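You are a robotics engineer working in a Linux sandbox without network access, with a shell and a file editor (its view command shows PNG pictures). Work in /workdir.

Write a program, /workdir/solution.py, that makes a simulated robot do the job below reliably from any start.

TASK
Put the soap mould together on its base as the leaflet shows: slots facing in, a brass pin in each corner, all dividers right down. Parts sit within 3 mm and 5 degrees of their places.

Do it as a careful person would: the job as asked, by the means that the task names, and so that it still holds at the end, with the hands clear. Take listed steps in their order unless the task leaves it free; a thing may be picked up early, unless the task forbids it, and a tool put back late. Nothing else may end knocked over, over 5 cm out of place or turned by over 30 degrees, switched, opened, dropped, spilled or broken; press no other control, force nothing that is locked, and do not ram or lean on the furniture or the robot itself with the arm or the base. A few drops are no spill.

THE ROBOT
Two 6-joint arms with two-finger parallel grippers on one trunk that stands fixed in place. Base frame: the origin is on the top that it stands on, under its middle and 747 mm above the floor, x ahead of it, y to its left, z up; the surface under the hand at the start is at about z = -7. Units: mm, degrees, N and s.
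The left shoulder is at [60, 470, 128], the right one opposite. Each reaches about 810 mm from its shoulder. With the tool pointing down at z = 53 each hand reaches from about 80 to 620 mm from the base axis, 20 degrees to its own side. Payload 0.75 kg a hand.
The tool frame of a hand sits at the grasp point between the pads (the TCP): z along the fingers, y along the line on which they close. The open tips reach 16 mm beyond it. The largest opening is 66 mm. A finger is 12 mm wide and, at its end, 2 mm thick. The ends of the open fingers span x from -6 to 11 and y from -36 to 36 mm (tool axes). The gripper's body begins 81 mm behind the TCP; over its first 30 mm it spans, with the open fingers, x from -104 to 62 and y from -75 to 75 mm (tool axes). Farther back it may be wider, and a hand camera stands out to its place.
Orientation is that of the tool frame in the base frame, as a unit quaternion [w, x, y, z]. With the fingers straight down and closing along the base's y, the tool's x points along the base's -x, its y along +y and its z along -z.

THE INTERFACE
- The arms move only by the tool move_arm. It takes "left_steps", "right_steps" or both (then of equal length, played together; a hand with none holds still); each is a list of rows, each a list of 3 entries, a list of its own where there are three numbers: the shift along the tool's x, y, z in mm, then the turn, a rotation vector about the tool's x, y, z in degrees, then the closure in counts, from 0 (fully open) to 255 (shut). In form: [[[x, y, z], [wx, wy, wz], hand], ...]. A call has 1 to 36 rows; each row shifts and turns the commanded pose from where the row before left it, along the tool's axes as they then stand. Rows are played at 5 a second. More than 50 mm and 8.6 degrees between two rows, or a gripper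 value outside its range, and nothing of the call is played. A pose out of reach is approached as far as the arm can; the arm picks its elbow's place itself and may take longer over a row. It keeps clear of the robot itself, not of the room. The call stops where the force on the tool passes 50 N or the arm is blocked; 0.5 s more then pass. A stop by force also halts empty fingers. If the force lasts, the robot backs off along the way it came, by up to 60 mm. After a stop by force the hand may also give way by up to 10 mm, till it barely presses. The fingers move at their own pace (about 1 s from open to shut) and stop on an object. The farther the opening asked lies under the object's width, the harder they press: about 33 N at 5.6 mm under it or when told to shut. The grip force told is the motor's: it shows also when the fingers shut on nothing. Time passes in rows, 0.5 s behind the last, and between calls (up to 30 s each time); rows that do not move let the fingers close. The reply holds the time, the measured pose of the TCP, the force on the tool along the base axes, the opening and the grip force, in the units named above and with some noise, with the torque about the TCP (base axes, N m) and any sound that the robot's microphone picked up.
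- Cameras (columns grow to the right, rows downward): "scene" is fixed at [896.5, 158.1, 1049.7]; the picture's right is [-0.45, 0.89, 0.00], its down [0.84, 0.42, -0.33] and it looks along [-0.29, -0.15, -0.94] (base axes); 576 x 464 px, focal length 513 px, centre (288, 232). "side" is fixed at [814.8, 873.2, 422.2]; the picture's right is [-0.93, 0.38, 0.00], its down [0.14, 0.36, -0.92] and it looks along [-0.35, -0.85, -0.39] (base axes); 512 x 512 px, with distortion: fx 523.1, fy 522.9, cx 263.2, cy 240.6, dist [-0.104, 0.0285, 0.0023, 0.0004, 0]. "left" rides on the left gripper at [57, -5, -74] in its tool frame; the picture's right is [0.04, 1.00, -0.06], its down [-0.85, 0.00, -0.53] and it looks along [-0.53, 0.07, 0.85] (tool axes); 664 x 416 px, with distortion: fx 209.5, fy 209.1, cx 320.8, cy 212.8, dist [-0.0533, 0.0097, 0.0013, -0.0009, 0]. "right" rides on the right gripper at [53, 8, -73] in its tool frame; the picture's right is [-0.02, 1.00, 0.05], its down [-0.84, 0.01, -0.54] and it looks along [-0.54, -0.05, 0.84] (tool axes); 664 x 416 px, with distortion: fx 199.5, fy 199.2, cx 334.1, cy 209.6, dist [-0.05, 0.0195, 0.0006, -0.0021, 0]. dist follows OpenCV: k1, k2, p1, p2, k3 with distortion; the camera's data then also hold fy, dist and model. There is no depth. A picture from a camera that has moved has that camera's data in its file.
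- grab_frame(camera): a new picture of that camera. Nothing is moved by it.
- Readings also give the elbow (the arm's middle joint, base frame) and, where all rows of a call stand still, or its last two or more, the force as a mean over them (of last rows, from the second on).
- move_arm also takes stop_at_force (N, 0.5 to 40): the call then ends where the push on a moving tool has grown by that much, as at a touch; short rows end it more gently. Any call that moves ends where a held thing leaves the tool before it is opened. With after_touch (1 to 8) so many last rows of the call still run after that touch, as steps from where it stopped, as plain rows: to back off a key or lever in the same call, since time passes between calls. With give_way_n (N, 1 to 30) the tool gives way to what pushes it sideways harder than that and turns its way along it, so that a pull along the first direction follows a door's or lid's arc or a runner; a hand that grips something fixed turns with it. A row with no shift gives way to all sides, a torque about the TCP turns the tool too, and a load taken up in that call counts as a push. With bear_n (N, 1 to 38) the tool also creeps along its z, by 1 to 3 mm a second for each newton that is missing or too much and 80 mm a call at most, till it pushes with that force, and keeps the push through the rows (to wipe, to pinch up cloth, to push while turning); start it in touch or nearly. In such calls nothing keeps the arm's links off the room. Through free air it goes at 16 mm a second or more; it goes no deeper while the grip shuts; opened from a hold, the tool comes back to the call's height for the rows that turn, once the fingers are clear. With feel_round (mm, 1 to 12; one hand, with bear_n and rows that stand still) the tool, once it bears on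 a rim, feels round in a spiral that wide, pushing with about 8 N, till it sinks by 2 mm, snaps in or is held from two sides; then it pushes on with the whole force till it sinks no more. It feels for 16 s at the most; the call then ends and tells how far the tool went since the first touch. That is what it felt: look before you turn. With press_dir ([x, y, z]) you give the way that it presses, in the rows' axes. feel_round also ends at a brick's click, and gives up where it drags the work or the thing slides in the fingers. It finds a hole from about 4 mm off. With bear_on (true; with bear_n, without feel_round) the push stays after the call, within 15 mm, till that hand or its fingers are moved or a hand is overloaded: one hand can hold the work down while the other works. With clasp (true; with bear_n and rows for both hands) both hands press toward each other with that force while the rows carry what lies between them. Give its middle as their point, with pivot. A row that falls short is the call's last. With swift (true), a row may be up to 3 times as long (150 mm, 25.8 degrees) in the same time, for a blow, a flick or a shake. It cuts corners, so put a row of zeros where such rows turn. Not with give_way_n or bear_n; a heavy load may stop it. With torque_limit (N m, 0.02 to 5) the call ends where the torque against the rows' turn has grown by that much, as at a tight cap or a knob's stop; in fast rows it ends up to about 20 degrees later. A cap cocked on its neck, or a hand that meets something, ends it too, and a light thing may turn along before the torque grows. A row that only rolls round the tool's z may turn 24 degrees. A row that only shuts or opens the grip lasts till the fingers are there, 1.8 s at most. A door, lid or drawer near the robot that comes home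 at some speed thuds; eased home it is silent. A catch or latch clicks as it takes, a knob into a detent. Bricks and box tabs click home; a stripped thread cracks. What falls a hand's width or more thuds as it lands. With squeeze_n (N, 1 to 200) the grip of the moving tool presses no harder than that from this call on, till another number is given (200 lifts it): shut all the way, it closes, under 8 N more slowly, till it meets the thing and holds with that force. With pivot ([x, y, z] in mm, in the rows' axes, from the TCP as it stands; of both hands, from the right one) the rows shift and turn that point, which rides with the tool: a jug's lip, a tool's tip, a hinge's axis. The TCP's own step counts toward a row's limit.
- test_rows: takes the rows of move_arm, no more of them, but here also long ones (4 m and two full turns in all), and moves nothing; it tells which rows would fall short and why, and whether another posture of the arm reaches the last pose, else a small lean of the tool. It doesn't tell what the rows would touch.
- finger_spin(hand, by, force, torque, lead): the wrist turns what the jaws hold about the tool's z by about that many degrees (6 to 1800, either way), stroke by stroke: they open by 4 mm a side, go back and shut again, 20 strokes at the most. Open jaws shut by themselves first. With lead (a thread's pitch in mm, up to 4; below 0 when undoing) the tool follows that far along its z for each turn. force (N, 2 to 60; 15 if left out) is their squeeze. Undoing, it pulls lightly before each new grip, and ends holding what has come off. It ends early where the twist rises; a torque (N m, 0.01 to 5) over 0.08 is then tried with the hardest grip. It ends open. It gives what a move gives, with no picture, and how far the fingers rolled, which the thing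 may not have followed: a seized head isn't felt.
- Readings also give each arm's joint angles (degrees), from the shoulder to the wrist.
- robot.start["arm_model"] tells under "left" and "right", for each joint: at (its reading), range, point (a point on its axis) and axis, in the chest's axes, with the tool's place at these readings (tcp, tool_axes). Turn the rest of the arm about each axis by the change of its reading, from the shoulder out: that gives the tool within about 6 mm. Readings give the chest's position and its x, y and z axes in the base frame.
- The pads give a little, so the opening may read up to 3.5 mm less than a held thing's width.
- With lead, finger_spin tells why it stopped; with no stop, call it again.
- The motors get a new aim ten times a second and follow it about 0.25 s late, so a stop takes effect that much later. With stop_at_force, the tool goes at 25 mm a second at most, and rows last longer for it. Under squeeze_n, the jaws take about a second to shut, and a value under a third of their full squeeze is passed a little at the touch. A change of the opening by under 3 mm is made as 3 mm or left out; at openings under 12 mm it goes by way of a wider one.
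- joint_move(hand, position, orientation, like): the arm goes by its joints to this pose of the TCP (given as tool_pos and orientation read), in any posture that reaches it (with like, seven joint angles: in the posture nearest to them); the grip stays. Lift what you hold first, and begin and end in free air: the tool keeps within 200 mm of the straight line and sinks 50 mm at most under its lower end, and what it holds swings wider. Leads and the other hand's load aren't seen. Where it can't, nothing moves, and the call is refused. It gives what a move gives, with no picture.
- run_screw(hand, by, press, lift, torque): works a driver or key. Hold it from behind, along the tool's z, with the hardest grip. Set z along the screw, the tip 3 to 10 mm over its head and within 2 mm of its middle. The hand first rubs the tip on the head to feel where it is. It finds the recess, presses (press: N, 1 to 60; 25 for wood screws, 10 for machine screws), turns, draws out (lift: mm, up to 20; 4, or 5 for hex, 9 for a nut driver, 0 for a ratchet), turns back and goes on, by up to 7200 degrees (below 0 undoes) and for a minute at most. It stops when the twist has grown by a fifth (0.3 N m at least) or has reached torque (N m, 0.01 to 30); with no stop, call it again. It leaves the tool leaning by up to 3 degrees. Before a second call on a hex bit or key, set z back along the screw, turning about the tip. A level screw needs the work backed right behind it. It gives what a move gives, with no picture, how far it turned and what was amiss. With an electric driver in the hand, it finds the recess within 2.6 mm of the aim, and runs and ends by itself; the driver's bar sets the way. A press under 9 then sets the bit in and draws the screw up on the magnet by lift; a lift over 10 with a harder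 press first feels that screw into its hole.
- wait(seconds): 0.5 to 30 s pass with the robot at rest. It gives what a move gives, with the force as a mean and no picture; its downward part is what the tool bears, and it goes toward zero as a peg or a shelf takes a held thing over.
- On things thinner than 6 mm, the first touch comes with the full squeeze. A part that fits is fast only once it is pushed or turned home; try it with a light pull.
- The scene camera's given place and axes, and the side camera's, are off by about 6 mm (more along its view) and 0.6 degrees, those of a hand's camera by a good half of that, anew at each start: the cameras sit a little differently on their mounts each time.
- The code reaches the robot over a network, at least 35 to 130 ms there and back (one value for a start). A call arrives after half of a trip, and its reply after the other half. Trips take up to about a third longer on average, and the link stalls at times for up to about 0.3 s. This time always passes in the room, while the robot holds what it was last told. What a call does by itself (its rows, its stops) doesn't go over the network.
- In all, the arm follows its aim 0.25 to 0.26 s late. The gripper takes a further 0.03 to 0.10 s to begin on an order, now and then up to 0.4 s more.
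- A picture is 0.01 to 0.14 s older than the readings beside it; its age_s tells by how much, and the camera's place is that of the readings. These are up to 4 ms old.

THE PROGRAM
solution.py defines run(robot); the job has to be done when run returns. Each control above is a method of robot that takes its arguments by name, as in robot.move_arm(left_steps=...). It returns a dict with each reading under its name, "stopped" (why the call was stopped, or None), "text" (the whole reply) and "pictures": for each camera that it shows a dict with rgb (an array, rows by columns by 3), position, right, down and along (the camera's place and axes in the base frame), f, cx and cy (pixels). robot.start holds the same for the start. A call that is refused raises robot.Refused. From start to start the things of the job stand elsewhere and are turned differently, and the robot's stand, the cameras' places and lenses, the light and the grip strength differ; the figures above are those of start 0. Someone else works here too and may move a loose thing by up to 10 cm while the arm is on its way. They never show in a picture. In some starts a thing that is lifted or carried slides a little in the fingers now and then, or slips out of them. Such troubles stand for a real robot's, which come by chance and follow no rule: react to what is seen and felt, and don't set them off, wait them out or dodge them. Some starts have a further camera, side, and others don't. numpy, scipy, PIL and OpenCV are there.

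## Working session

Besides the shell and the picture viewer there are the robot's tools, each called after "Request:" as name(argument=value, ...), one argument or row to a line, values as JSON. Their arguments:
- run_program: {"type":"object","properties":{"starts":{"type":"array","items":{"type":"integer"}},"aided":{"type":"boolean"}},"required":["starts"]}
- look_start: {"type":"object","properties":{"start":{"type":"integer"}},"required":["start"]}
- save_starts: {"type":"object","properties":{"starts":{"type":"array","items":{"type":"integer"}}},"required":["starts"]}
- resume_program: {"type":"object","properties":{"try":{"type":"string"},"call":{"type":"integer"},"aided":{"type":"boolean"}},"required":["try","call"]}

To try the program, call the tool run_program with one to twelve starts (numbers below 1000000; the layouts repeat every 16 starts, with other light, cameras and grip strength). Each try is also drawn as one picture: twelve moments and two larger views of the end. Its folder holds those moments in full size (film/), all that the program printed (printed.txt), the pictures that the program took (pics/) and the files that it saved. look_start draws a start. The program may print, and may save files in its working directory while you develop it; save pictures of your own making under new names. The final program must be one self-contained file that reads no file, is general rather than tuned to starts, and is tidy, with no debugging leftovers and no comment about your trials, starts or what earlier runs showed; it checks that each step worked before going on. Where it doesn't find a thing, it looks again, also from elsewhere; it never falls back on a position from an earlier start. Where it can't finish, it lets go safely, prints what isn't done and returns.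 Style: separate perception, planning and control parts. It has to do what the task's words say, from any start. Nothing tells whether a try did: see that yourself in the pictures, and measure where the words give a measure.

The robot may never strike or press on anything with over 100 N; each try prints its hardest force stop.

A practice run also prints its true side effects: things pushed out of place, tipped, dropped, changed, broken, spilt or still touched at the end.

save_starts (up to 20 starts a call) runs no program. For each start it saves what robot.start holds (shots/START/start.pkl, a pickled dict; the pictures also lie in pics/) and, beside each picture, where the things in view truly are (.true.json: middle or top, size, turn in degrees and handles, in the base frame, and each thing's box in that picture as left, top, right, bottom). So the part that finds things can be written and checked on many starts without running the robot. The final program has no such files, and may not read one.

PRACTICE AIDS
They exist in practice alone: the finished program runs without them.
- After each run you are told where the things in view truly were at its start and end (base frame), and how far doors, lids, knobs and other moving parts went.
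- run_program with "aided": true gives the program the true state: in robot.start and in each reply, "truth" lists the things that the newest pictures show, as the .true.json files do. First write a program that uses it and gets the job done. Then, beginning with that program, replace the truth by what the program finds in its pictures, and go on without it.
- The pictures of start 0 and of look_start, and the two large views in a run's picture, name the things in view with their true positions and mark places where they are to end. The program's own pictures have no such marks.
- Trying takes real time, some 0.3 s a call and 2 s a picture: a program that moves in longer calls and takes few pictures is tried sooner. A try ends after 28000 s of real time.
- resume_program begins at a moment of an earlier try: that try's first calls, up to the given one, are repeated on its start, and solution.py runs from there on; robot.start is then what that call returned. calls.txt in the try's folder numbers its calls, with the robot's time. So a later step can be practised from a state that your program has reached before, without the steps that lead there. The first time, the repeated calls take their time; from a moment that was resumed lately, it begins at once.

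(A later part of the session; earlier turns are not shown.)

```bash
cd /workdir && cat src/h_control.py src/i_skills.py
```

```text
# ======================================================================================================
# Control
# ======================================================================================================


class Trouble(Exception):
    """A step did not go as planned."""


class Arm:
    """One arm, steered joint by joint so that the joints' sag and friction can be made up for."""

    FRICTION = np.array([0.15, 0.51, 0.18, 0.14, 0.17, 0.2])
    STIFFNESS = np.array([2.0, 2.6, 4.5, 1.0, 2.4, 1.0]) * 1000

    def __init__(self, robot, side):
        self.robot, self.side = robot, side
        self.outward = 1 if side == 'left' else -1
        self.linkage = Linkage(np.add(robot.start['chest position'], (60, 470 * self.outward, 0.2)))
        self.root = Node('correction by sight', np.eye(4))
        self.tool = Node('hand', np.eye(4), parent=self.root)
        self.offsets, self.opening = np.zeros(6), FULL_OPENING
        self.load = self.grasp = None
        self.read(robot.start)
        self.given_mount = self.mount = inverse(self.tool.pose) @ camera_pose(robot.start['pictures'][side])
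        self.drift, self.way = np.zeros(6), np.zeros(6)
        self.command = self.aim(self.reading, 0)
        self.long_moves = 0

    @property
    def joints(self):
        return self.reading + self.offsets

    def aim(self, reading, way):
        """The command under which the joints, turning this way, come to rest at a reading."""
        frames = self.linkage.frames(reading)
        upper, fore, hand = np.diff([frames[k][:3, 3] @ frames[0][:3, 0] for k in (0, 2, 3, 5)]) / 1000
        lever = np.cross(frames[5][:3, 3] - frames[3][:3, 3], -UP) / 1000
        sag = np.array([0, 3.8 * upper + 2.8 * fore + 0.3 * hand, 1.5 * fore + 0.9 * hand,
                        1.8 * lever @ frames[3][:3, 2], 0.65 * lever @ frames[4][:3, 1], 0])
        return reading + self.drift - sag + way * (self.FRICTION + 0.4 * np.abs(sag))

    def read(self, reply):
        rotation = Rotation.from_quat(np.roll(reply[f'{self.side}_orientation'], -1)).as_matrix()
        pose = frame(rotation, reply[f'{self.side}_tool_pos'])
        told = np.delete(reply[f'{self.side}_joint angles'], 2) * np.where([1, 0, 0, 1, 0, 1], -self.outward, 1)
        rough = self.linkage.tool(told)
        miss = np.r_[pose[:3, 3] - rough[:3, 3], to_twist(pose @ inverse(rough))[3:]]
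        system = np.vstack([self.linkage.jacobian(told), 1.5 * np.eye(6)])
        self.reading = told + np.linalg.lstsq(system, np.r_[miss, np.zeros(6)], rcond=None)[0]
        self.width = reply[f'{self.side}_width']
        self.tool.local, self.tool.shape = self.linkage.tool(self.joints), hand_shape(round(self.width))

    def calibrate(self, offsets, mount):
        self.offsets, self.mount = offsets, mount
        self.tool.local = self.linkage.tool(self.joints)

    def posture(self, poses):
        return self.linkage.joints(inverse(self.root.pose) @ poses)

    def play(self, commands, **options):
        """Sends joint commands as rows of tool steps."""
        closure = round(255 * (1 - self.opening / FULL_OPENING))
        rows = []
        for start, end in itertools.pairwise([self.command, *commands]):
            for count in itertools.count(2):
                poses = self.linkage.tool(np.linspace(start, end, count))
                steps = to_twist(inverse(poses[:-1]) @ poses[1:])
                if length(steps[:, :3]).max() < 49 and length(steps[:, 3:]).max() < 8.4:
                    break
            rows += [[step[:3], step[3:], closure] for step in steps.tolist()]
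        self.command = commands[-1]
        for first in range(0, len(rows), 36):
            reply = self.robot.move_arm(**{f'{self.side}_steps': rows[first:first + 36]}, **options)
            self.read(reply)
            if reply['stopped']:
                self.command, self.long_moves = self.aim(self.reading, 0), 0
                raise Trouble(f'the {self.side} arm stopped: {reply["stopped"]}')

    def follow(self, path, learning=0.35):
        """Runs along joint angles, one set a row, and learns from where the joints end up."""
        commands, driven, reached = [self.command], np.zeros(6, bool), self.reading
        for target in np.asarray(path) - self.offsets:
            going = np.abs(target - reached) > 0.02
            way = np.where(going, np.sign(target - reached), self.way)
            if len(commands) == 1 and (way != self.way).any():
                commands.append(np.where(way != self.way, self.aim(reached, 0.7 * way), self.command))
            self.way, driven, reached = way, driven | going, np.where(going, target, reached)
            commands.append(np.where(going, self.aim(target, way), commands[-1]))
        self.play(commands[1:])
        self.drift = self.drift + learning * driven * (self.command - self.aim(self.reading, self.way))

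    def travel(self, corners):
        """A long move through joint postures. The drift of the command is reckoned out afterwards."""
        path, self.root.pose = [], np.eye(4)
        for start, end in itertools.pairwise([self.joints, *corners]):
            step = to_twist(inverse(self.linkage.tool(start)) @ self.linkage.tool(end))
            rows = max(length(step[:3]) / 32, length(step[3:]) / 6.5, np.abs(end - start).max() / 7.5)
            path += list(np.linspace(start, end, int(rows + 1.95))[1:])
        if path:
            before = path[-2] if len(path) > 1 else self.joints
            self.follow(path[:-1] + [before + share * (path[-1] - before) for share in (0.6, 0.9, 1)], 0)
        if len(path) > 3:
            self.drift = np.zeros(6)
            surprise = self.command - self.aim(self.reading, self.way)
            self.long_moves = 1 if np.abs(surprise[[0, 1, 2, 4]]).max() > 0.9 else self.long_moves + 1
            self.command = self.command - surprise / min(self.long_moves, 8)
            self.drift = 0.4 * (self.command - self.aim(self.reading, self.way))

    def slide(self, pose, pace=10.0, free=True):
        """A straight move of so many mm a row, ending gently."""
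        step = to_twist(inverse(self.tool.pose) @ pose)
        rows = int(max(length(step[:3]), 3 * length(step[3:])) / pace) + 1
        shares = np.r_[np.arange(1, rows), rows - 0.25, rows] / rows
        path = self.posture(between(self.tool.pose, pose, shares))
        if np.abs(np.diff([self.joints, *path], axis=0)).max() > 25 or path[:, 2].min() < JOINT_RANGE[2, 0] - 12:
            raise Trouble(f'the {self.side} arm cannot go straight there')
        self.follow(path, 0.35 * free)

    def rise(self, height):
        """Goes straight up, as far as the arm's reach allows."""
        poses = shift(z=np.arange(height, 0, -5)) @ self.tool.pose
        path = self.posture(poses)
        fine = (np.abs(path - self.joints).max(1) < 50) & (path[:, 2] > JOINT_RANGE[2, 0] - 6)
        if fine.any():
            self.slide(poses[fine][0], 8, False)

    def haul(self, poses):
        """Pulls something heavy along a path, making up for the lag that it causes."""
        drift, path = self.drift, self.posture(poses)
        self.follow(np.vstack([np.linspace(a, b, 4)[1:] for a, b in itertools.pairwise([self.joints, *path])]), 0.7)
        if 3 < self.miss(poses[-1]) < 30:
            self.follow(path[[-1, -1]], 0)
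        self.drift = drift
        self.relax()

    def miss(self, pose):
        step = to_twist(inverse(self.tool.pose) @ pose)
        return max(length(step[:3]), 2 * length(step[3:]))

    def settle(self, pose, tolerance=0.9):
        """Goes to a pose in free air and corrects until it is there."""
        for _ in range(4):
            if self.miss(pose) < tolerance:
                break
            self.slide(pose)

    def press(self, forces):
        """Bears on what the tool touches with one force after the other, a row each, and relaxes."""
        torques = np.degrees(np.asarray(forces, float) @ self.linkage.jacobian(self.joints)[:3])
        self.play([self.aim(self.reading, np.clip(8 * twist, -1, 1)) + twist for twist in torques / self.STIFFNESS])
        self.relax()

    def relax(self):
        self.way = np.zeros(6)
        self.play([self.aim(self.reading, 0)])

    def grip(self, opening, squeeze=200):
        rows = 2 + int(abs(opening - self.width) / 13)
        self.opening = opening
        self.play([self.command] * rows, squeeze_n=squeeze)

    def holds(self, width):
        return max(width - 3.5, 0.3 * width) < self.width < width + 3

    def take(self, part, grasp):
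        """Shuts the fingers on a part, which centres it between the pads."""
        self.grip(0)
        if not self.holds(grasp.widths):
            self.grip(opening_for(max(grasp.widths, self.width), 8))
            raise Trouble(f'the {part.kind} is not between the fingers')
        part.ride_on(self.tool)
        part.local = from_twist(to_twist(part.local @ grasp.poses) * (1, 0, 1, 0, 1, 0)) @ inverse(grasp.poses)
        self.load, self.grasp = part, grasp

    def check_load(self):
        if not self.holds(self.grasp.widths):
            raise Trouble(f'the {self.load.kind} has slipped out')

    def let_go(self, slack=8):
        if self.load is not None and self.load.parent is self.tool:
            self.load.ride_on(None)
        self.load = self.grasp = None
        self.grip(opening_for(self.width + 1, slack))

# Half the length of what has to fit between two guides, and how far outward a part is aimed at first.
FIT_LENGTH = {SHORT_WALL: 65.6, LONG_DIVIDER: 116.5, CROSS_DIVIDER: 69.4}
OUTWARD = {LONG_WALL: 1.4, SHORT_WALL: 1.8}


def entry_path(kind, height, end):
    """A part's poses over its seat while it enters. A close fit goes in with one end first."""
    y = -OUTWARD.get(kind, 0)
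    if kind not in FIT_LENGTH:
        return [shift(0, y, height + 4), shift(0, y, max(height - 12, 1.5))]
    tilt = turn('y', end * np.degrees(3.7 / FIT_LENGTH[kind]))
    return [shift(-2.2 * end, y, height + 7) @ tilt, shift(-2.2 * end, y, height) @ tilt,
            shift(2.0 * end, y, height) @ tilt, shift(2.0 * end, y, height - 5), shift(0, y, height - 12)]


class Hands:
    """What the two arms can do together."""

    def __init__(self, world, arms, eyes):
        self.world, self.arms, self.eyes = world, arms, eyes

    def other(self, arm):
        return self.arms[1 - self.arms.index(arm)]

    def terrain(self):
        return surroundings(self.world, *[arm.load for arm in self.arms])

    def route(self, arm, goal, terrain=None):
        other = self.other(arm)
        return route(arm, goal, terrain or self.terrain(), loaded_balls(other, other.joints))

    def go(self, arm, goal, terrain=None):
        arm.travel(self.route(arm, goal, terrain)[0])
        if arm.load is not None:
            arm.check_load()

    def park(self, arm, terrain=None):
        if arm.miss(parked(arm)) > 40:
            self.go(arm, parked(arm), terrain)

    def neighbours(self, part):
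        near = [body for body in self.world.of_kind(*SLABS) if length(body.centre - part.centre) < 150]
        return [body for body in self.world.stands + near if body is not part]

    def pick(self, arm, part, grasp):
        def look(spread, arrived=False):
            freedom = on_table(part, spread, spread * (2 if part.kind == PIN else 0.7), spread / 2)
            if self.eyes.watch([arm], self.neighbours(part), freedom, arrived=arrived)[0] < 0.35:
                raise Trouble(f'the {part.kind} is not where it was')

        def over(height):
            tool = part.pose @ grasp.poses
            return move(height * unit(UP - tool[2, 1] * tool[:3, 1])) @ tool

        self.park(self.other(arm))
        arm.opening = opening_for(grasp.widths, 30)
        self.go(arm, shift(z=35) @ over(0))
        look(2.5, True)
        part.failed_picks.append(over(0))
        arm.opening = opening_for(grasp.widths, SLACK[part.kind])
        arm.settle(over(18 if part.kind == PIN else 26))
        look(1)
        arm.settle(over(15 if part.kind == PIN else 24))
        tips = apply(over(0), fingertip_shape(round(arm.opening)).corners)
        grounded = surroundings(self.world, part).headroom(tips, 0) < 2
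        arm.slide(over(-1.2 * grounded), 6, False)
        if arm.miss(over(0)) > 1.5 and not grounded:
            arm.slide(over(0), 6, False)
        if arm.miss(over(0)) > 6:
            raise Trouble(f'something is in the way of the {part.kind}')
        arm.take(part, grasp)
        arm.rise(60)
        arm.check_load()
        part.failed_picks.pop()
        self.eyes.watch([arm], [part], in_grip(arm))

    def hand_over(self, giver, taker, meeting, grasp):
        part = giver.load

        def look(arrived=False):
            if self.eyes.watch([giver, taker], [part], in_grip(giver, 1.5), arrived=arrived)[0] < 0.25:
                raise Trouble(f'the {part.kind} is not seen in the hand')

        self.park(taker)
        self.go(giver, meeting @ inverse(part.local))
        taker.opening = opening_for(grasp.widths, 22)
        self.go(taker, part.pose @ backed_off(grasp.poses))
        look(True)
        taker.settle(part.pose @ backed_off(grasp.poses, 28), 1.5)
        look()
        taker.settle(part.pose @ grasp.poses, 1.2)
        giver.check_load()
        held = inverse(part.local)
        taker.take(part, grasp)
        giver.let_go(18)
        giver.slide(giver.tool.pose @ inverse(held) @ backed_off(held), 12)
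        self.park(giver)
        self.eyes.watch([taker], [part], in_grip(taker))

    def post_watcher(self, worker, seat):
        """Brings the free hand to where it sees the work; gives the hands that can look."""
        watcher, terrain = self.other(worker), self.terrain()
        watcher.opening = FULL_OPENING
        for tool in lookouts(watcher, worker, seat, terrain)[:12]:
            corners, room = self.route(watcher, tool, terrain)
            if room > 20:
                watcher.travel(corners)
                return [worker, watcher]
        return [worker]

    def watch_mould(self, arms, seat, subject, arrived=False):
        mould = [body for body in self.world.mould if body is not subject.node]
        others = [Freedom(body, GUIDE_SPREAD) for body in mould if body.kind == GUIDE[seat.kind]]
        seen, anchored = self.eyes.watch(arms, mould, subject, others + [on_table(mould[0], 0.6, 0.2)], arrived)
        if anchored < 0.4 or seen < 0.25:
            raise Trouble(f'the {subject.node.kind} or the mould is not where it should be')

    def insert(self, arm, seat):
        part, height = arm.load, ENTRY[seat.kind] * self.world.scale

        def tool(offset):
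            return seat.mating_pose() @ offset @ inverse(part.local)

        def look(factor=1.0, arrived=False):
            arm.check_load()
            self.watch_mould(onlookers, seat, in_grip(arm, factor), arrived)
            return seat.misfit(part)[1]

        self.park(self.other(arm))
        self.go(arm, tool(shift(z=height + 14)))
        onlookers = self.post_watcher(arm, seat)
        look(1.5, True)
        for end in (1, -1, 1, -1):
            hover, *path = entry_path(seat.kind, height, end)
            for _ in range(3):
                arm.settle(tool(hover))
                look(0.6)
                if arm.miss(tool(hover)) < 1.3:
                    break
            for offset in path:
                arm.slide(tool(offset), 2.5, False)
            if look(1.5) < path[-1][2, 3] + min(7, height / 2) and self.lower(arm, seat, tool, look):
                break
            arm.rise(height + 12 - seat.relative(part)[2, 3])
            look(1.5)
        else:
            raise Trouble(f'the {part.kind} does not go in')
        arm.let_go()
        part.ride_on(self.world.base)
        arm.rise(40)
        self.watch_mould(onlookers, seat, Freedom(part, (1, 1, 1.5, 1.5, 1, 0.7)))
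        self.park(self.other(arm))

    @staticmethod
    def lower(arm, seat, tool, look):
        """Takes an entered part right down, rocking it gently where it sticks; tells whether it went."""
        y = -OUTWARD.get(seat.kind, 0)
        if seat.relative(arm.load)[2, 3] > 5:
            arm.slide(tool(shift(0, y, 3)), 4, False)
        arm.slide(tool(shift(0, -0.3 * y, -1.5)), 2, False)
        above = look()
        for force in (2, 4, 8):
            if above > 0.9:
                rocking = np.array([(0, 0), (0, 1), (1, 0), (0, -0.5), (-1, 0), (0, 1), (0, 0)]) * (1 + force / 4)
                arm.press(np.repeat(np.c_[rocking, np.full(7, -force)], 2, 0) @ seat.pose[:3, :3].T)
                above = look(1.5)
        arm.relax()
        return above < 2.5

    def put_down(self, arm, pose):
        part = arm.load
        self.go(arm, shift(z=30) @ pose @ inverse(part.local))
        self.eyes.watch([arm], self.world.stands, in_grip(arm), arrived=True)
        arm.settle(shift(z=6) @ pose @ inverse(part.local))
        arm.slide(shift(z=-2) @ pose @ inverse(part.local), 2, False)
        arm.relax()
        arm.let_go(14)
        part.pose = shift(z=pose[2, 3] - part.pose[2, 3]) @ part.pose
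        arm.rise(45)
        if self.eyes.watch([arm], self.world.stands, on_table(part, 1.5, 1, 0.5))[0] < 0.35:
            raise Trouble(f'the {part.kind} did not stay where it was put')

    def drag_base(self, arm, grasp, poses):
        base = self.world.base
        steps = inverse(base.pose) @ poses

        def look(shift_spread, turn_spread):
            if self.eyes.watch([arm], self.world.stands, on_table(base, shift_spread, turn_spread))[0] < 0.35:
                raise Trouble('the base is not where it should be')

        self.park(self.other(arm))
        arm.opening = 22 * self.world.scale
        self.go(arm, shift(z=30) @ base.pose @ grasp)
        look(3, 1)
        arm.settle(shift(z=11) @ base.pose @ grasp)
        arm.slide(shift(z=-2) @ base.pose @ grasp, 4, False)
        arm.grip(0)
        if arm.holds(10 * self.world.scale):
            held = inverse(base.pose) @ arm.tool.pose
            arm.haul(base.pose @ steps @ held)
            base.pose = base.pose @ steps[-1]
            base.pose = move((arm.tool.pose - base.pose @ held)[:3, 3] * (1, 1, 0)) @ base.pose
        arm.let_go(10)
        arm.rise(70)
        look(7, 4)
```

```bash
cd /workdir && cat src/j_job.py dev/z_trace.py dev/trace_body.py build.py
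```

```text
# ======================================================================================================
# The job
# ======================================================================================================


class Job:
    def __init__(self, robot):
        self.world = World()
        self.arms = [Arm(robot, side) for side in ('left', 'right')]
        self.eyes = Eyes(robot, self.world, self.arms)
        self.hands = Hands(self.world, self.arms, self.eyes)
        self.transfers = {}
        self.focus = np.zeros(3)

    def nearest_arm(self, point):
        return min(self.arms, key=lambda arm: length(arm.linkage.shoulder - point))

    def unknown_terrain(self):
        """The obstacles while a part may stand anywhere."""
        return Terrain(self.world.table + 75, self.world.bodies)

    def survey(self):
        world = self.world
        for arm in self.arms:
            arm.travel([arm.linkage.joints(parked(arm))])
        scene = self.eyes.scene()
        world.resize(rough_scale([scene], world.table))
        for kind in (LEAFLET, BASE, WALL_BOARD, PIN_BOARD):
            if not find(kind, 1, [scene], world):
                raise Trouble(f'the {kind} is not seen')
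        views, terrain = [], self.unknown_terrain()
        for arm in self.arms:
            board = min(world.of_kind(WALL_BOARD, PIN_BOARD), key=lambda b: length(b.centre - arm.linkage.shoulder))
            for target, count in ((board, 4), (world.base, 5)):
                for tool in calibration_poses(arm, target.centre, terrain, count):
                    arm.opening = (FULL_OPENING, FULL_OPENING, 20)[len(views) % 3]
                    self.hands.go(arm, tool, terrain)
                    views.append(self.eyes.of(arm))
            self.hands.park(arm, terrain)
        if not Calibration(world, self.arms, [scene], views).run():
            raise Trouble('the pictures do not agree with one another')
        self.eyes.find_missing([scene] + views)
        self.transfers = {kind: Transfers(kind, world, self.arms) for kind in SEATS}

    def look_around(self, target, count=3):
        arm, terrain, views = self.nearest_arm(target), self.unknown_terrain(), []
        arm.opening = FULL_OPENING
        for tool in search_poses(arm, target, terrain, count):
            self.hands.go(arm, tool, terrain)
            views.append(self.eyes.of(arm))
            self.eyes.register(views[-1])
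        self.hands.park(arm, terrain)
        return views

    def take_stock(self, first):
        """Looks at a place, and then at others for as long as a part is missing."""
        world = self.world
        for arm in sorted(self.arms, key=lambda arm: -length(arm.tool.pose[:3, 3] - first)):
            self.hands.park(arm, self.unknown_terrain())
        pins = apply(world.of_kind(PIN_BOARD)[0].pose, (70, 0, 0))
        views = [self.eyes.scene()]
        for target in (first, pins, *(body.pose[:3, 3] for body in world.stands)):
            views += self.look_around(np.r_[target[:2], world.table + 20])
            self.eyes.review(views)
            if not any(map(world.missing, SEATS)):
                break

    def draw_base(self):
        mover = BaseMover(self.world, self.arms, self.transfers.values())
        for _ in range(5):
            drag = None if mover.good_enough() else mover.next_drag()
            if drag is None:
                break
            self.hands.drag_base(*drag)

    def pick(self, plan):
        if not np.isfinite(plan.cost):
            raise Trouble(f'no {plan.part.kind} can be reached')
        self.focus = plan.part.centre
        plan.part.pose = plan.part.pose @ plan.turn
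        self.hands.pick(plan.arm, plan.part, plan.grasp)

    def set_aside(self, part):
        plan = self.transfers[part.kind].best_pick([part], [])
        self.pick(plan)
        spot = free_spot(plan.arm, self.world, [arm.linkage.shoulder for arm in self.arms])
        if spot is None:
            raise Trouble(f'there is no room for the {part.kind}')
        self.hands.put_down(plan.arm, spot)

    def fill_one(self, kind):
        """Brings one part of a kind into a free seat, or clears the way to one."""
        world, transfers = self.world, self.transfers[kind]
        parts, seats = world.loose(kind), world.free_seats(kind)
        if not parts:
            raise Trouble(f'no {kind} is seen')
        plan = transfers.best_pick(parts, seats)
        if plan.cost > 3 and kind == PIN and world.loose(*SLABS):
            unhindered = transfers.best_pick(parts, seats, world.loose(*SLABS))
            if unhindered.cost + 2 < plan.cost:
                self.set_aside(min(world.loose(*SLABS), key=lambda slab: slab.shape.distance(
                    apply(inverse(slab.pose), [unhindered.part.centre]))[0]))
                return
        self.pick(plan)
        arm = plan.arm
        for _ in range(5):
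            step = transfers.next_move(arm, seats)
            if isinstance(step, Seating):
                plan.part.pose = plan.part.pose @ inverse(step.turn)
                self.hands.insert(arm, step.seat)
                return
            if step is None:
                break
            self.hands.hand_over(*step)
            arm = step.taker
        raise Trouble(f'the {kind} cannot be brought to its place')

    def recover(self):
        for arm in self.arms:
            if arm.load is not None:
                self.focus = arm.load.centre
                if arm.holds(arm.grasp.widths):
                    raise Trouble('still holding')
                self.world.bodies.remove(arm.load)
                arm.let_go()
            arm.rise(40)
        self.take_stock(self.focus)

    def assemble(self):
        self.survey()
        if any(map(self.world.missing, SEATS)):
            self.take_stock(apply(self.world.of_kind(PIN_BOARD)[0].pose, (70, 0, 0)))
        self.draw_base()
        troubles = 0
        while troubles < 6 and (kind := next(filter(self.world.free_seats, SEATS), None)):
            try:
                self.fill_one(kind)
            except Trouble as trouble:
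                print(trouble)
                troubles += 1
                self.recover()
        for arm in self.arms:
            self.hands.park(arm)


def run(robot):
    try:
        Job(robot).assemble()
    except Trouble as trouble:
        print('Not done:', trouble)

import sys as _sys; _sys.path.insert(0,'/workdir/dev')
exec(open('/workdir/dev/trace_body.py').read())
# dev tracing: wraps the program's classes; writes log.txt, overlays oNNN.jpg and snapshots sNNN.pkl
import pickle,time,traceback,functools
np.set_printoptions(precision=1,suppress=True,linewidth=250,floatmode='fixed')
_S=dict(n=0,calls=0,clock=0,truth=None,job=None,seat=None,depth=0,outl=None); _LOG=open('log.txt','w')
def _f(v): return '['+' '.join(f'{x:.1f}' for x in np.ravel(v))+']'
def _log(*a): print(f"{_S['calls']:4d} {_S['clock']:5.0f}"+' '*_S['depth'],*[_f(x) if isinstance(x,(np.ndarray,tuple)) else f'{x:.2f}' if isinstance(x,(float,np.floating)) else x for x in a],file=_LOG,flush=True)
def _draw(o,sc=2):
    v=o.view; im=cv2.resize(v.rgb[...,::-1].astype(np.uint8),None,fx=sc,fy=sc,interpolation=cv2.INTER_CUBIC)
    if len(o):
        sp=o.support(); px,_=o.update()
        for p,s in zip(px,sp): cv2.circle(im,tuple(((p+.5)*sc*16-8).astype(int).tolist()),16,(0,255,0) if s>.5 else (255,0,255),-1,cv2.LINE_AA,4)
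    return im
class _Robot:
    def __init__(s,r): s.r=r; s.start=r.start; s.Refused=r.Refused
    def __getattr__(s,name):
        if name.startswith('__'): raise AttributeError(name)
        def call(**k):
            r=getattr(s.r,name)(**k); _S['calls']+=1; _S['clock']=r.get('clock',_S['clock'])
            if r.get('truth'): _S['truth']=r['truth']
            if name=='grab_frame': _S.setdefault('pics',[]).append(r['pictures'][k['camera']])
            else:
                odd=[l for l in r['text'].split('\n') if any(w in l.lower() for w in('sound','heard','thud','click','stop','short'))]
                if odd: _log('!!',' | '.join(odd)[:300])
            return r
        return call
class _P(pickle.Pickler):
    def persistent_id(s,o):
        if isinstance(o,_Robot): return 'robot'
        if isinstance(o,Transfers): return 'transfers'
        if isinstance(o,Shape): return 'shape'
    def reducer_override(s,o):
        if isinstance(o,type) and globals().get(o.__name__) is o and o.__name__ in('Node','Body','Arm','World','Seat','Eyes','Hands','Job','Linkage','Grasps','Freedom'): return eval,(f"__import__('sys')._classes['{o.__name__}']",)
        return NotImplemented
class _U(pickle.Unpickler):
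    def persistent_load(s,i): return _S.get('robot') if i=='robot' else None
def _save(name,obj):
    try: _P(open(name,'wb')).dump(obj)
    except Exception as e: _log('save failed',repr(e))
def _restore(name):
    import sys; sys._classes=globals(); o=_U(open(name,'rb')).load(); job=o[0] if isinstance(o,tuple) else o; job.world.resize(job.world.scale)
    for a in job.arms: a.tool.shape=hand_shape(round(a.width))
    return o
def _short(x):
    if isinstance(x,Arm): return x.side
    if isinstance(x,Seat): _S['seat']=x; return f'seat({x.kind} {x.place[0]:.0f},{x.place[1]:.0f})'
    if isinstance(x,Node): return f'{x.kind}@{_f(x.centre)}'
    if isinstance(x,Grasps): return f'g(pad{_f(apply(x.poses,PAD))} z{_f(x.poses[:3,2])} x{_f(x.poses[:3,0])} w{x.widths:.1f})'
    if isinstance(x,np.ndarray) and x.shape[-2:]==(4,4): x=x.reshape(-1,4,4)[-1]; return f'{_f(x[:3,3])}/{heading(x):.0f}/{angle_between(x[:3,2],UP):.0f}'
    if isinstance(x,np.ndarray): return _f(x)
    if isinstance(x,tuple) and hasattr(x,'cost'): return f'cost {x.cost:.1f}'
    return str(x)[:30] if isinstance(x,(str,int,float)) else ''
def _wrap(cls,name,after=None,before=None):
    if not hasattr(cls,name): return
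    f=getattr(cls,name)
    def g(self,*a,**k):
        if before: before(self,*a)
        _log(name.upper(),*map(_short,a)); _S['depth']+=1
        try: r=f(self,*a,**k)
        except Trouble as e:
            if not hasattr(e,'told'): e.told=1; _log('TROUBLE',e)
            raise
        finally: _S['depth']-=1
        if after: after(self,r,*a)
        return r
    setattr(cls,name,g)
_w0,_o0=Eyes.watch,Eyes.outlines
def _outl(self,*a): _S['outl']=r=_o0(self,*a); return r
def _watch(self,arms,anchors,subject,*a,**k):
    _S['n']+=1; n=_S['n']; _S['pics']=[]; _save(f's{n:03d}.pkl',(_S['job'],arms,anchors,subject,a,k,_S['calls'])); r=_w0(self,arms,anchors,subject,*a,**k)
    cv2.imwrite(f'o{n:03d}.jpg',np.hstack([_draw(o) for o in _S['outl']])); b=subject.node; s=_S['seat']
    rel=('rel',to_twist(s.relative(b))) if s is not None and s.kind==b.kind and length(s.relative(b)[:2,3])<15 else ()
    _log(f'o{n:03d}',f'ev {r[0]:.2f} {r[1]:.2f} d',subject.twist,'root',*[(x.tool.pose-x.tool.local)[:3,3] for x in arms],*rel); return r
Eyes.watch,Eyes.outlines=_watch,_outl
def _state(job,*a): _log('  known:',' '.join(f"{b.kind[0]}{b.kind.split()[-1][0]}({b.centre[0]:.0f},{b.centre[1]:.0f},{b.centre[2]:.0f};{angle_between(b.pose[:3,2],UP):.0f})" for b in job.world.bodies))
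def _sheet(self,r,views):
    _S['n']+=1; ims=[cv2.resize(_draw(Outline(v,self.world.bodies),1),(664,416)) for v in views[:1]+views[1:][-5:]]; ims+=[ims[0]*0]*(6-len(ims))
    cv2.imwrite(f"o{_S['n']:03d}.jpg",np.vstack([np.hstack(ims[:3]),np.hstack(ims[3:])])); _log(f"o{_S['n']:03d} missing",[k for k in SEATS if self.world.missing(k)])
def _chk(job,*a): _save(f"job{_S['calls']}.pkl",job)
for _n in('pick','hand_over','insert','put_down','drag_base','push_down','nudge'): _wrap(Hands,_n)
_wrap(Hands,'post_watcher',lambda s,r,w,seat:_log('  dist',[round(length((x.tool.pose@x.mount)[:3,3]-seat.pose[:3,3])) for x in r],'q',w.joints))
_wrap(Job,'survey',_state); _wrap(Job,'take_stock',_state,_chk); _wrap(Job,'fill_one',None,_chk); _wrap(Job,'pick'); _wrap(Job,'draw_base',lambda j,r:_log('  base',_short(j.world.base.pose)),_chk); _wrap(Eyes,'find_missing',_sheet)
_wrap(BaseMover,'best_pose',lambda m,r:_log('  home',_short(m.home),'target',_short(r),m.costs(np.array([m.home,r]))))
_wrap(Arm,'take',lambda a,r,p,g:_log('  width',a.width,'inhand',to_twist(p.local@g.poses)))
_p0=Arm.press
def _press(self,f,*a,**k): z=self.tool.pose[:3,3]; _p0(self,f,*a,**k); _log('press',np.min(np.array(f)[:,2]),'moved',self.tool.pose[:3,3]-z)
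Arm.press=_press
_i0=Job.__init__
def _init(self,robot):
    _i0(self,robot); _S['job']=self
    if robot.start.get('clock',0)>0:
        name=open('/workdir/dev/resume.txt').read().strip(); self.__dict__.update(_restore(name).__dict__); self.transfers={k:Transfers(k,self.world,self.arms) for k in SEATS}
        _S['calls']=int(name.split('job')[-1][:-4]); Job.survey=lambda s:None
        if len(self.world.mould)>1: Job.draw_base=lambda s:None
Job.__init__=_init
_run0=run
def run(robot):
    t=time.process_time(); _S['robot']=_Robot(robot)
    try: _run0(_S['robot'])
    except Exception: _log(traceback.format_exc()); print('CRASH',traceback.format_exc()[-300:])
    w=_S['job'].world
    if w.of_kind(BASE): _log('END cpu',round(time.process_time()-t),' '.join(s.kind[0]+s.kind.split()[-1][0]+(_f(s.misfit(s.occupant)) if s.occupant else '-') for s in w.seats))
import glob,sys
# build.py [extra files]: concatenates src/*.py (+ dev add-ons) into solution.py; lib.py always holds the plain program
plain='\n'.join(open(f).read() for f in sorted(glob.glob('/workdir/src/*.py')))
open('/workdir/dev/lib.py','w').write(plain)
open('/workdir/solution.py','w').write('\n'.join([plain]+[open(f).read() for f in sys.argv[1:]]))
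```

```bash
cd /workdir && python build.py dev/z_trace.py && wc -l solution.py && ls runs | tail -5
```

```text
2396 solution.py
014_start24
014_start25
014_start26
014_start28
014_start30
```

Request:
run_program(
  starts=[16,23,18,20],
)

```text
start 16: the program ran to its end; ended at 237 s after 112 calls; force stops 0; side effects: sm side0 is still touched; picture: runs/015_start16/film.png
truly, at the start (base frame, mm): soap mould base middle [542.0, -18.0, 15.0], turned 31.0 degrees; long mould wall middle [552.0, -437.0, 31.0], turned 19.0 degrees; short mould wall middle [503.0, -290.0, 31.0], turned 19.0 degrees; long mould wall middle [535.0, -388.0, 31.0], turned 19.0 degrees; short mould wall middle [486.0, -242.0, 31.0], turned 19.0 degrees; long divider middle [519.0, -339.0, 28.0], turned 19.0 degrees; cross divider middle [324.0, 297.0, 38.0], turned -87.0 degrees; brass corner pin middle [618.0, 240.0, 0.0], turned 53.0 degrees; cross divider middle [390.0, 293.0, 38.0], turned -86.0 degrees; brass corner pin middle [553.0, 277.0, 44.0], turned 94.0 degrees; cross divider middle [438.0, 297.0, 38.0], turned -86.0 degrees; brass corner pin middle [549.0, 331.0, 44.0], turned 94.0 degrees; cross divider middle [487.0, 300.0, 38.0], turned -86.0 degrees; brass corner pin middle [518.0, 413.0, 0.0], turned -63.0 degrees; soap mould leaflet middle [203.0, -33.0, 126.0], turned 104.0 degrees; divider board middle [449.0, 297.0, 15.0], turned 94.0 degrees
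truly, at the end (base frame, mm): soap mould base middle [501.0, -3.0, 15.0], turned 47.0 degrees; long mould wall middle [559.0, -58.0, 70.0], turned 46.0 degrees; short mould wall middle [503.0, -290.0, 31.0], turned 19.0 degrees; long mould wall middle [535.0, -388.0, 31.0], turned 19.0 degrees; short mould wall middle [486.0, -242.0, 31.0], turned 19.0 degrees; long divider middle [519.0, -339.0, 28.0], turned 19.0 degrees; cross divider middle [324.0, 297.0, 38.0], turned -87.0 degrees; brass corner pin middle [618.0, 240.0, 0.0], turned 53.0 degrees; cross divider middle [390.0, 293.0, 38.0], turned -86.0 degrees; brass corner pin middle [553.0, 277.0, 44.0], turned 94.0 degrees; cross divider middle [438.0, 297.0, 38.0], turned -86.0 degrees; brass corner pin middle [549.0, 331.0, 44.0], turned 94.0 degrees; cross divider middle [487.0, 300.0, 38.0], turned -86.0 degrees; brass corner pin middle [518.0, 413.0, 0.0], turned -63.0 degrees; mould wall board middle [519.0, -339.0, 7.0], turned 109.0 degrees; soap mould leaflet middle [203.0, -33.0, 126.0], turned 104.0 degrees
the long wall does not go in
Not done: still holding

start 23: the program ran to its end; ended at 850 s after 500 calls; force stops 0; side effects: sm pin0 is still touched; picture: runs/015_start23/film.png
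truly, at the start (base frame, mm): soap mould base middle [526.0, 68.0, 18.0], turned -159.0 degrees; long mould wall middle [570.0, -316.0, 33.0], turned 1.0 degrees; short mould wall middle [568.0, -173.0, 33.0], turned 1.0 degrees; long mould wall middle [569.0, -268.0, 33.0], turned 1.0 degrees; short mould wall middle [568.0, -126.0, 33.0], turned 1.0 degrees; long divider middle [553.0, -217.0, 30.0], turned 8.0 degrees; cross divider middle [310.0, 321.0, 39.0], turned -82.0 degrees; brass corner pin middle [571.0, 278.0, 4.0], turned -179.0 degrees; cross divider middle [391.0, 322.0, 39.0], turned -86.0 degrees; brass corner pin middle [522.0, 332.0, 45.0], turned 101.0 degrees; cross divider middle [431.0, 332.0, 39.0], turned -76.0 degrees; brass corner pin middle [485.0, 399.0, 16.0], turned -170.0 degrees; cross divider middle [475.0, 342.0, 39.0], turned -78.0 degrees; brass corner pin middle [493.0, 446.0, 18.0], turned 104.0 degrees; soap mould leaflet middle [199.0, 23.0, 131.0], turned 106.0 degrees; divider board middle [425.0, 339.0, 18.0], turned 101.0 degrees
truly, at the end (base frame, mm): soap mould base middle [490.0, 82.0, 18.0], turned -158.0 degrees; long mould wall middle [518.0, 14.0, 54.0], turned 22.0 degrees; short mould wall middle [379.0, 37.0, 54.0], turned -68.0 degrees; long mould wall middle [463.0, 150.0, 54.0], turned -158.0 degrees; short mould wall middle [602.0, 126.0, 54.0], turned 112.0 degrees; long divider middle [553.0, -217.0, 30.0], turned 8.0 degrees; cross divider middle [310.0, 321.0, 39.0], turned -82.0 degrees; brass corner pin middle [407.0, -31.0, 121.0], turned 34.0 degrees; cross divider middle [391.0, 322.0, 39.0], turned -86.0 degrees; brass corner pin middle [352.0, 106.0, 56.0], turned -139.0 degrees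; cross divider middle [431.0, 332.0, 39.0], turned -75.0 degrees; brass corner pin middle [485.0, 399.0, 16.0], turned -170.0 degrees; cross divider middle [475.0, 342.0, 39.0], turned -78.0 degrees; brass corner pin middle [575.0, 194.0, 56.0], turned 10.0 degrees; soap mould leaflet middle [199.0, 23.0, 131.0], turned 106.0 degrees; mould wall board middle [569.0, -221.0, 11.0], turned 91.0 degrees
the pin does not go in
Not done: still holding

start 18: the program ran to its end; ended at 848 s after 545 calls; force stops 0; side effects: sm pin0 is still touched; picture: runs/015_start18/film.png
truly, at the start (base frame, mm): soap mould base middle [494.0, -83.0, 21.0], turned -103.0 degrees; long mould wall middle [441.0, -486.0, 37.0], turned -12.0 degrees; short mould wall middle [474.0, -335.0, 37.0], turned -12.0 degrees; long mould wall middle [452.0, -436.0, 37.0], turned -12.0 degrees; short mould wall middle [485.0, -285.0, 37.0], turned -12.0 degrees; long divider middle [463.0, -386.0, 34.0], turned -12.0 degrees; cross divider middle [432.0, 252.0, 44.0], turned -105.0 degrees; brass corner pin middle [566.0, 112.0, 16.0], turned 134.0 degrees; cross divider middle [466.0, 254.0, 44.0], turned -102.0 degrees; brass corner pin middle [625.0, 172.0, 50.0], turned 75.0 degrees; cross divider middle [525.0, 226.0, 44.0], turned -105.0 degrees; brass corner pin middle [618.0, 235.0, 19.0], turned -13.0 degrees; cross divider middle [578.0, 215.0, 44.0], turned -112.0 degrees; brass corner pin middle [626.0, 301.0, 16.0], turned 160.0 degrees; soap mould leaflet middle [182.0, 5.0, 132.0], turned 71.0 degrees; mould wall board middle [463.0, -386.0, 13.0], turned 78.0 degrees
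truly, at the end (base frame, mm): soap mould base middle [462.0, -79.0, 21.0], turned -108.0 degrees; long mould wall middle [387.0, -54.0, 59.0], turned -108.0 degrees; short mould wall middle [503.0, 44.0, 59.0], turned 162.0 degrees; long mould wall middle [538.0, -103.0, 59.0], turned 72.0 degrees; short mould wall middle [422.0, -202.0, 59.0], turned -18.0 degrees; long divider middle [463.0, -386.0, 34.0], turned -12.0 degrees; cross divider middle [432.0, 252.0, 44.0], turned -105.0 degrees; brass corner pin middle [498.0, -225.0, 136.0], turned -16.0 degrees; cross divider middle [466.0, 254.0, 44.0], turned -102.0 degrees; brass corner pin middle [428.0, 69.0, 62.0], turned -8.0 degrees; cross divider middle [525.0, 226.0, 44.0], turned -105.0 degrees; brass corner pin middle [618.0, 235.0, 19.0], turned -13.0 degrees; cross divider middle [578.0, 215.0, 44.0], turned -112.0 degrees; brass corner pin middle [578.0, 19.0, 62.0], turned 38.0 degrees; mould wall board middle [463.0, -386.0, 13.0], turned 78.0 degrees; soap mould leaflet middle [182.0, 5.0, 132.0], turned 71.0 degrees
the pin does not go in
Not done: still holding

start 20: the program ran to its end; ended at 359 s after 153 calls; force stops 0; side effects: sm end1 is still touched; picture: runs/015_start20/film.png
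truly, at the start (base frame, mm): soap mould base middle [459.0, -43.0, 11.0], turned 109.0 degrees; long mould wall middle [442.0, -489.0, 26.0], turned -12.0 degrees; short mould wall middle [482.0, -350.0, 26.0], turned -12.0 degrees; long mould wall middle [452.0, -442.0, 26.0], turned -12.0 degrees; short mould wall middle [483.0, -301.0, 26.0], turned -12.0 degrees; long divider middle [462.0, -395.0, 23.0], turned -12.0 degrees; cross divider middle [356.0, 257.0, 32.0], turned -102.0 degrees; brass corner pin middle [615.0, 132.0, -3.0], turned 137.0 degrees; cross divider middle [427.0, 230.0, 32.0], turned 75.0 degrees; brass corner pin middle [560.0, 204.0, 38.0], turned 81.0 degrees; cross divider middle [460.0, 245.0, 32.0], turned -99.0 degrees; brass corner pin middle [568.0, 254.0, 38.0], turned 81.0 degrees; cross divider middle [505.0, 238.0, 32.0], turned 81.0 degrees; brass corner pin middle [533.0, 314.0, 8.0], turned -176.0 degrees; soap mould leaflet middle [164.0, -91.0, 123.0], turned 85.0 degrees; mould wall board middle [462.0, -395.0, 4.0], turned 78.0 degrees
truly, at the end (base frame, mm): soap mould base middle [426.0, -27.0, 11.0], turned 92.0 degrees; long mould wall middle [499.0, -25.0, 47.0], turned 92.0 degrees; short mould wall middle [481.0, -350.0, 26.0], turned -12.0 degrees; long mould wall middle [352.0, -29.0, 47.0], turned -88.0 degrees; short mould wall middle [427.0, -150.0, 70.0], turned 2.0 degrees; long divider middle [462.0, -395.0, 23.0], turned -12.0 degrees; cross divider middle [356.0, 257.0, 32.0], turned -102.0 degrees; brass corner pin middle [615.0, 132.0, -3.0], turned 137.0 degrees; cross divider middle [427.0, 230.0, 32.0], turned 75.0 degrees; brass corner pin middle [560.0, 204.0, 38.0], turned 81.0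 degrees; cross divider middle [460.0, 245.0, 32.0], turned -99.0 degrees; brass corner pin middle [568.0, 254.0, 38.0], turned 81.0 degrees; cross divider middle [505.0, 238.0, 32.0], turned 81.0 degrees; brass corner pin middle [533.0, 314.0, 8.0], turned -176.0 degrees; soap mould leaflet middle [164.0, -91.0, 123.0], turned 85.0 degrees; mould wall board middle [462.0, -395.0, 4.0], turned 78.0 degrees
the short wall or the mould is not where it should be
Not done: still holding
```

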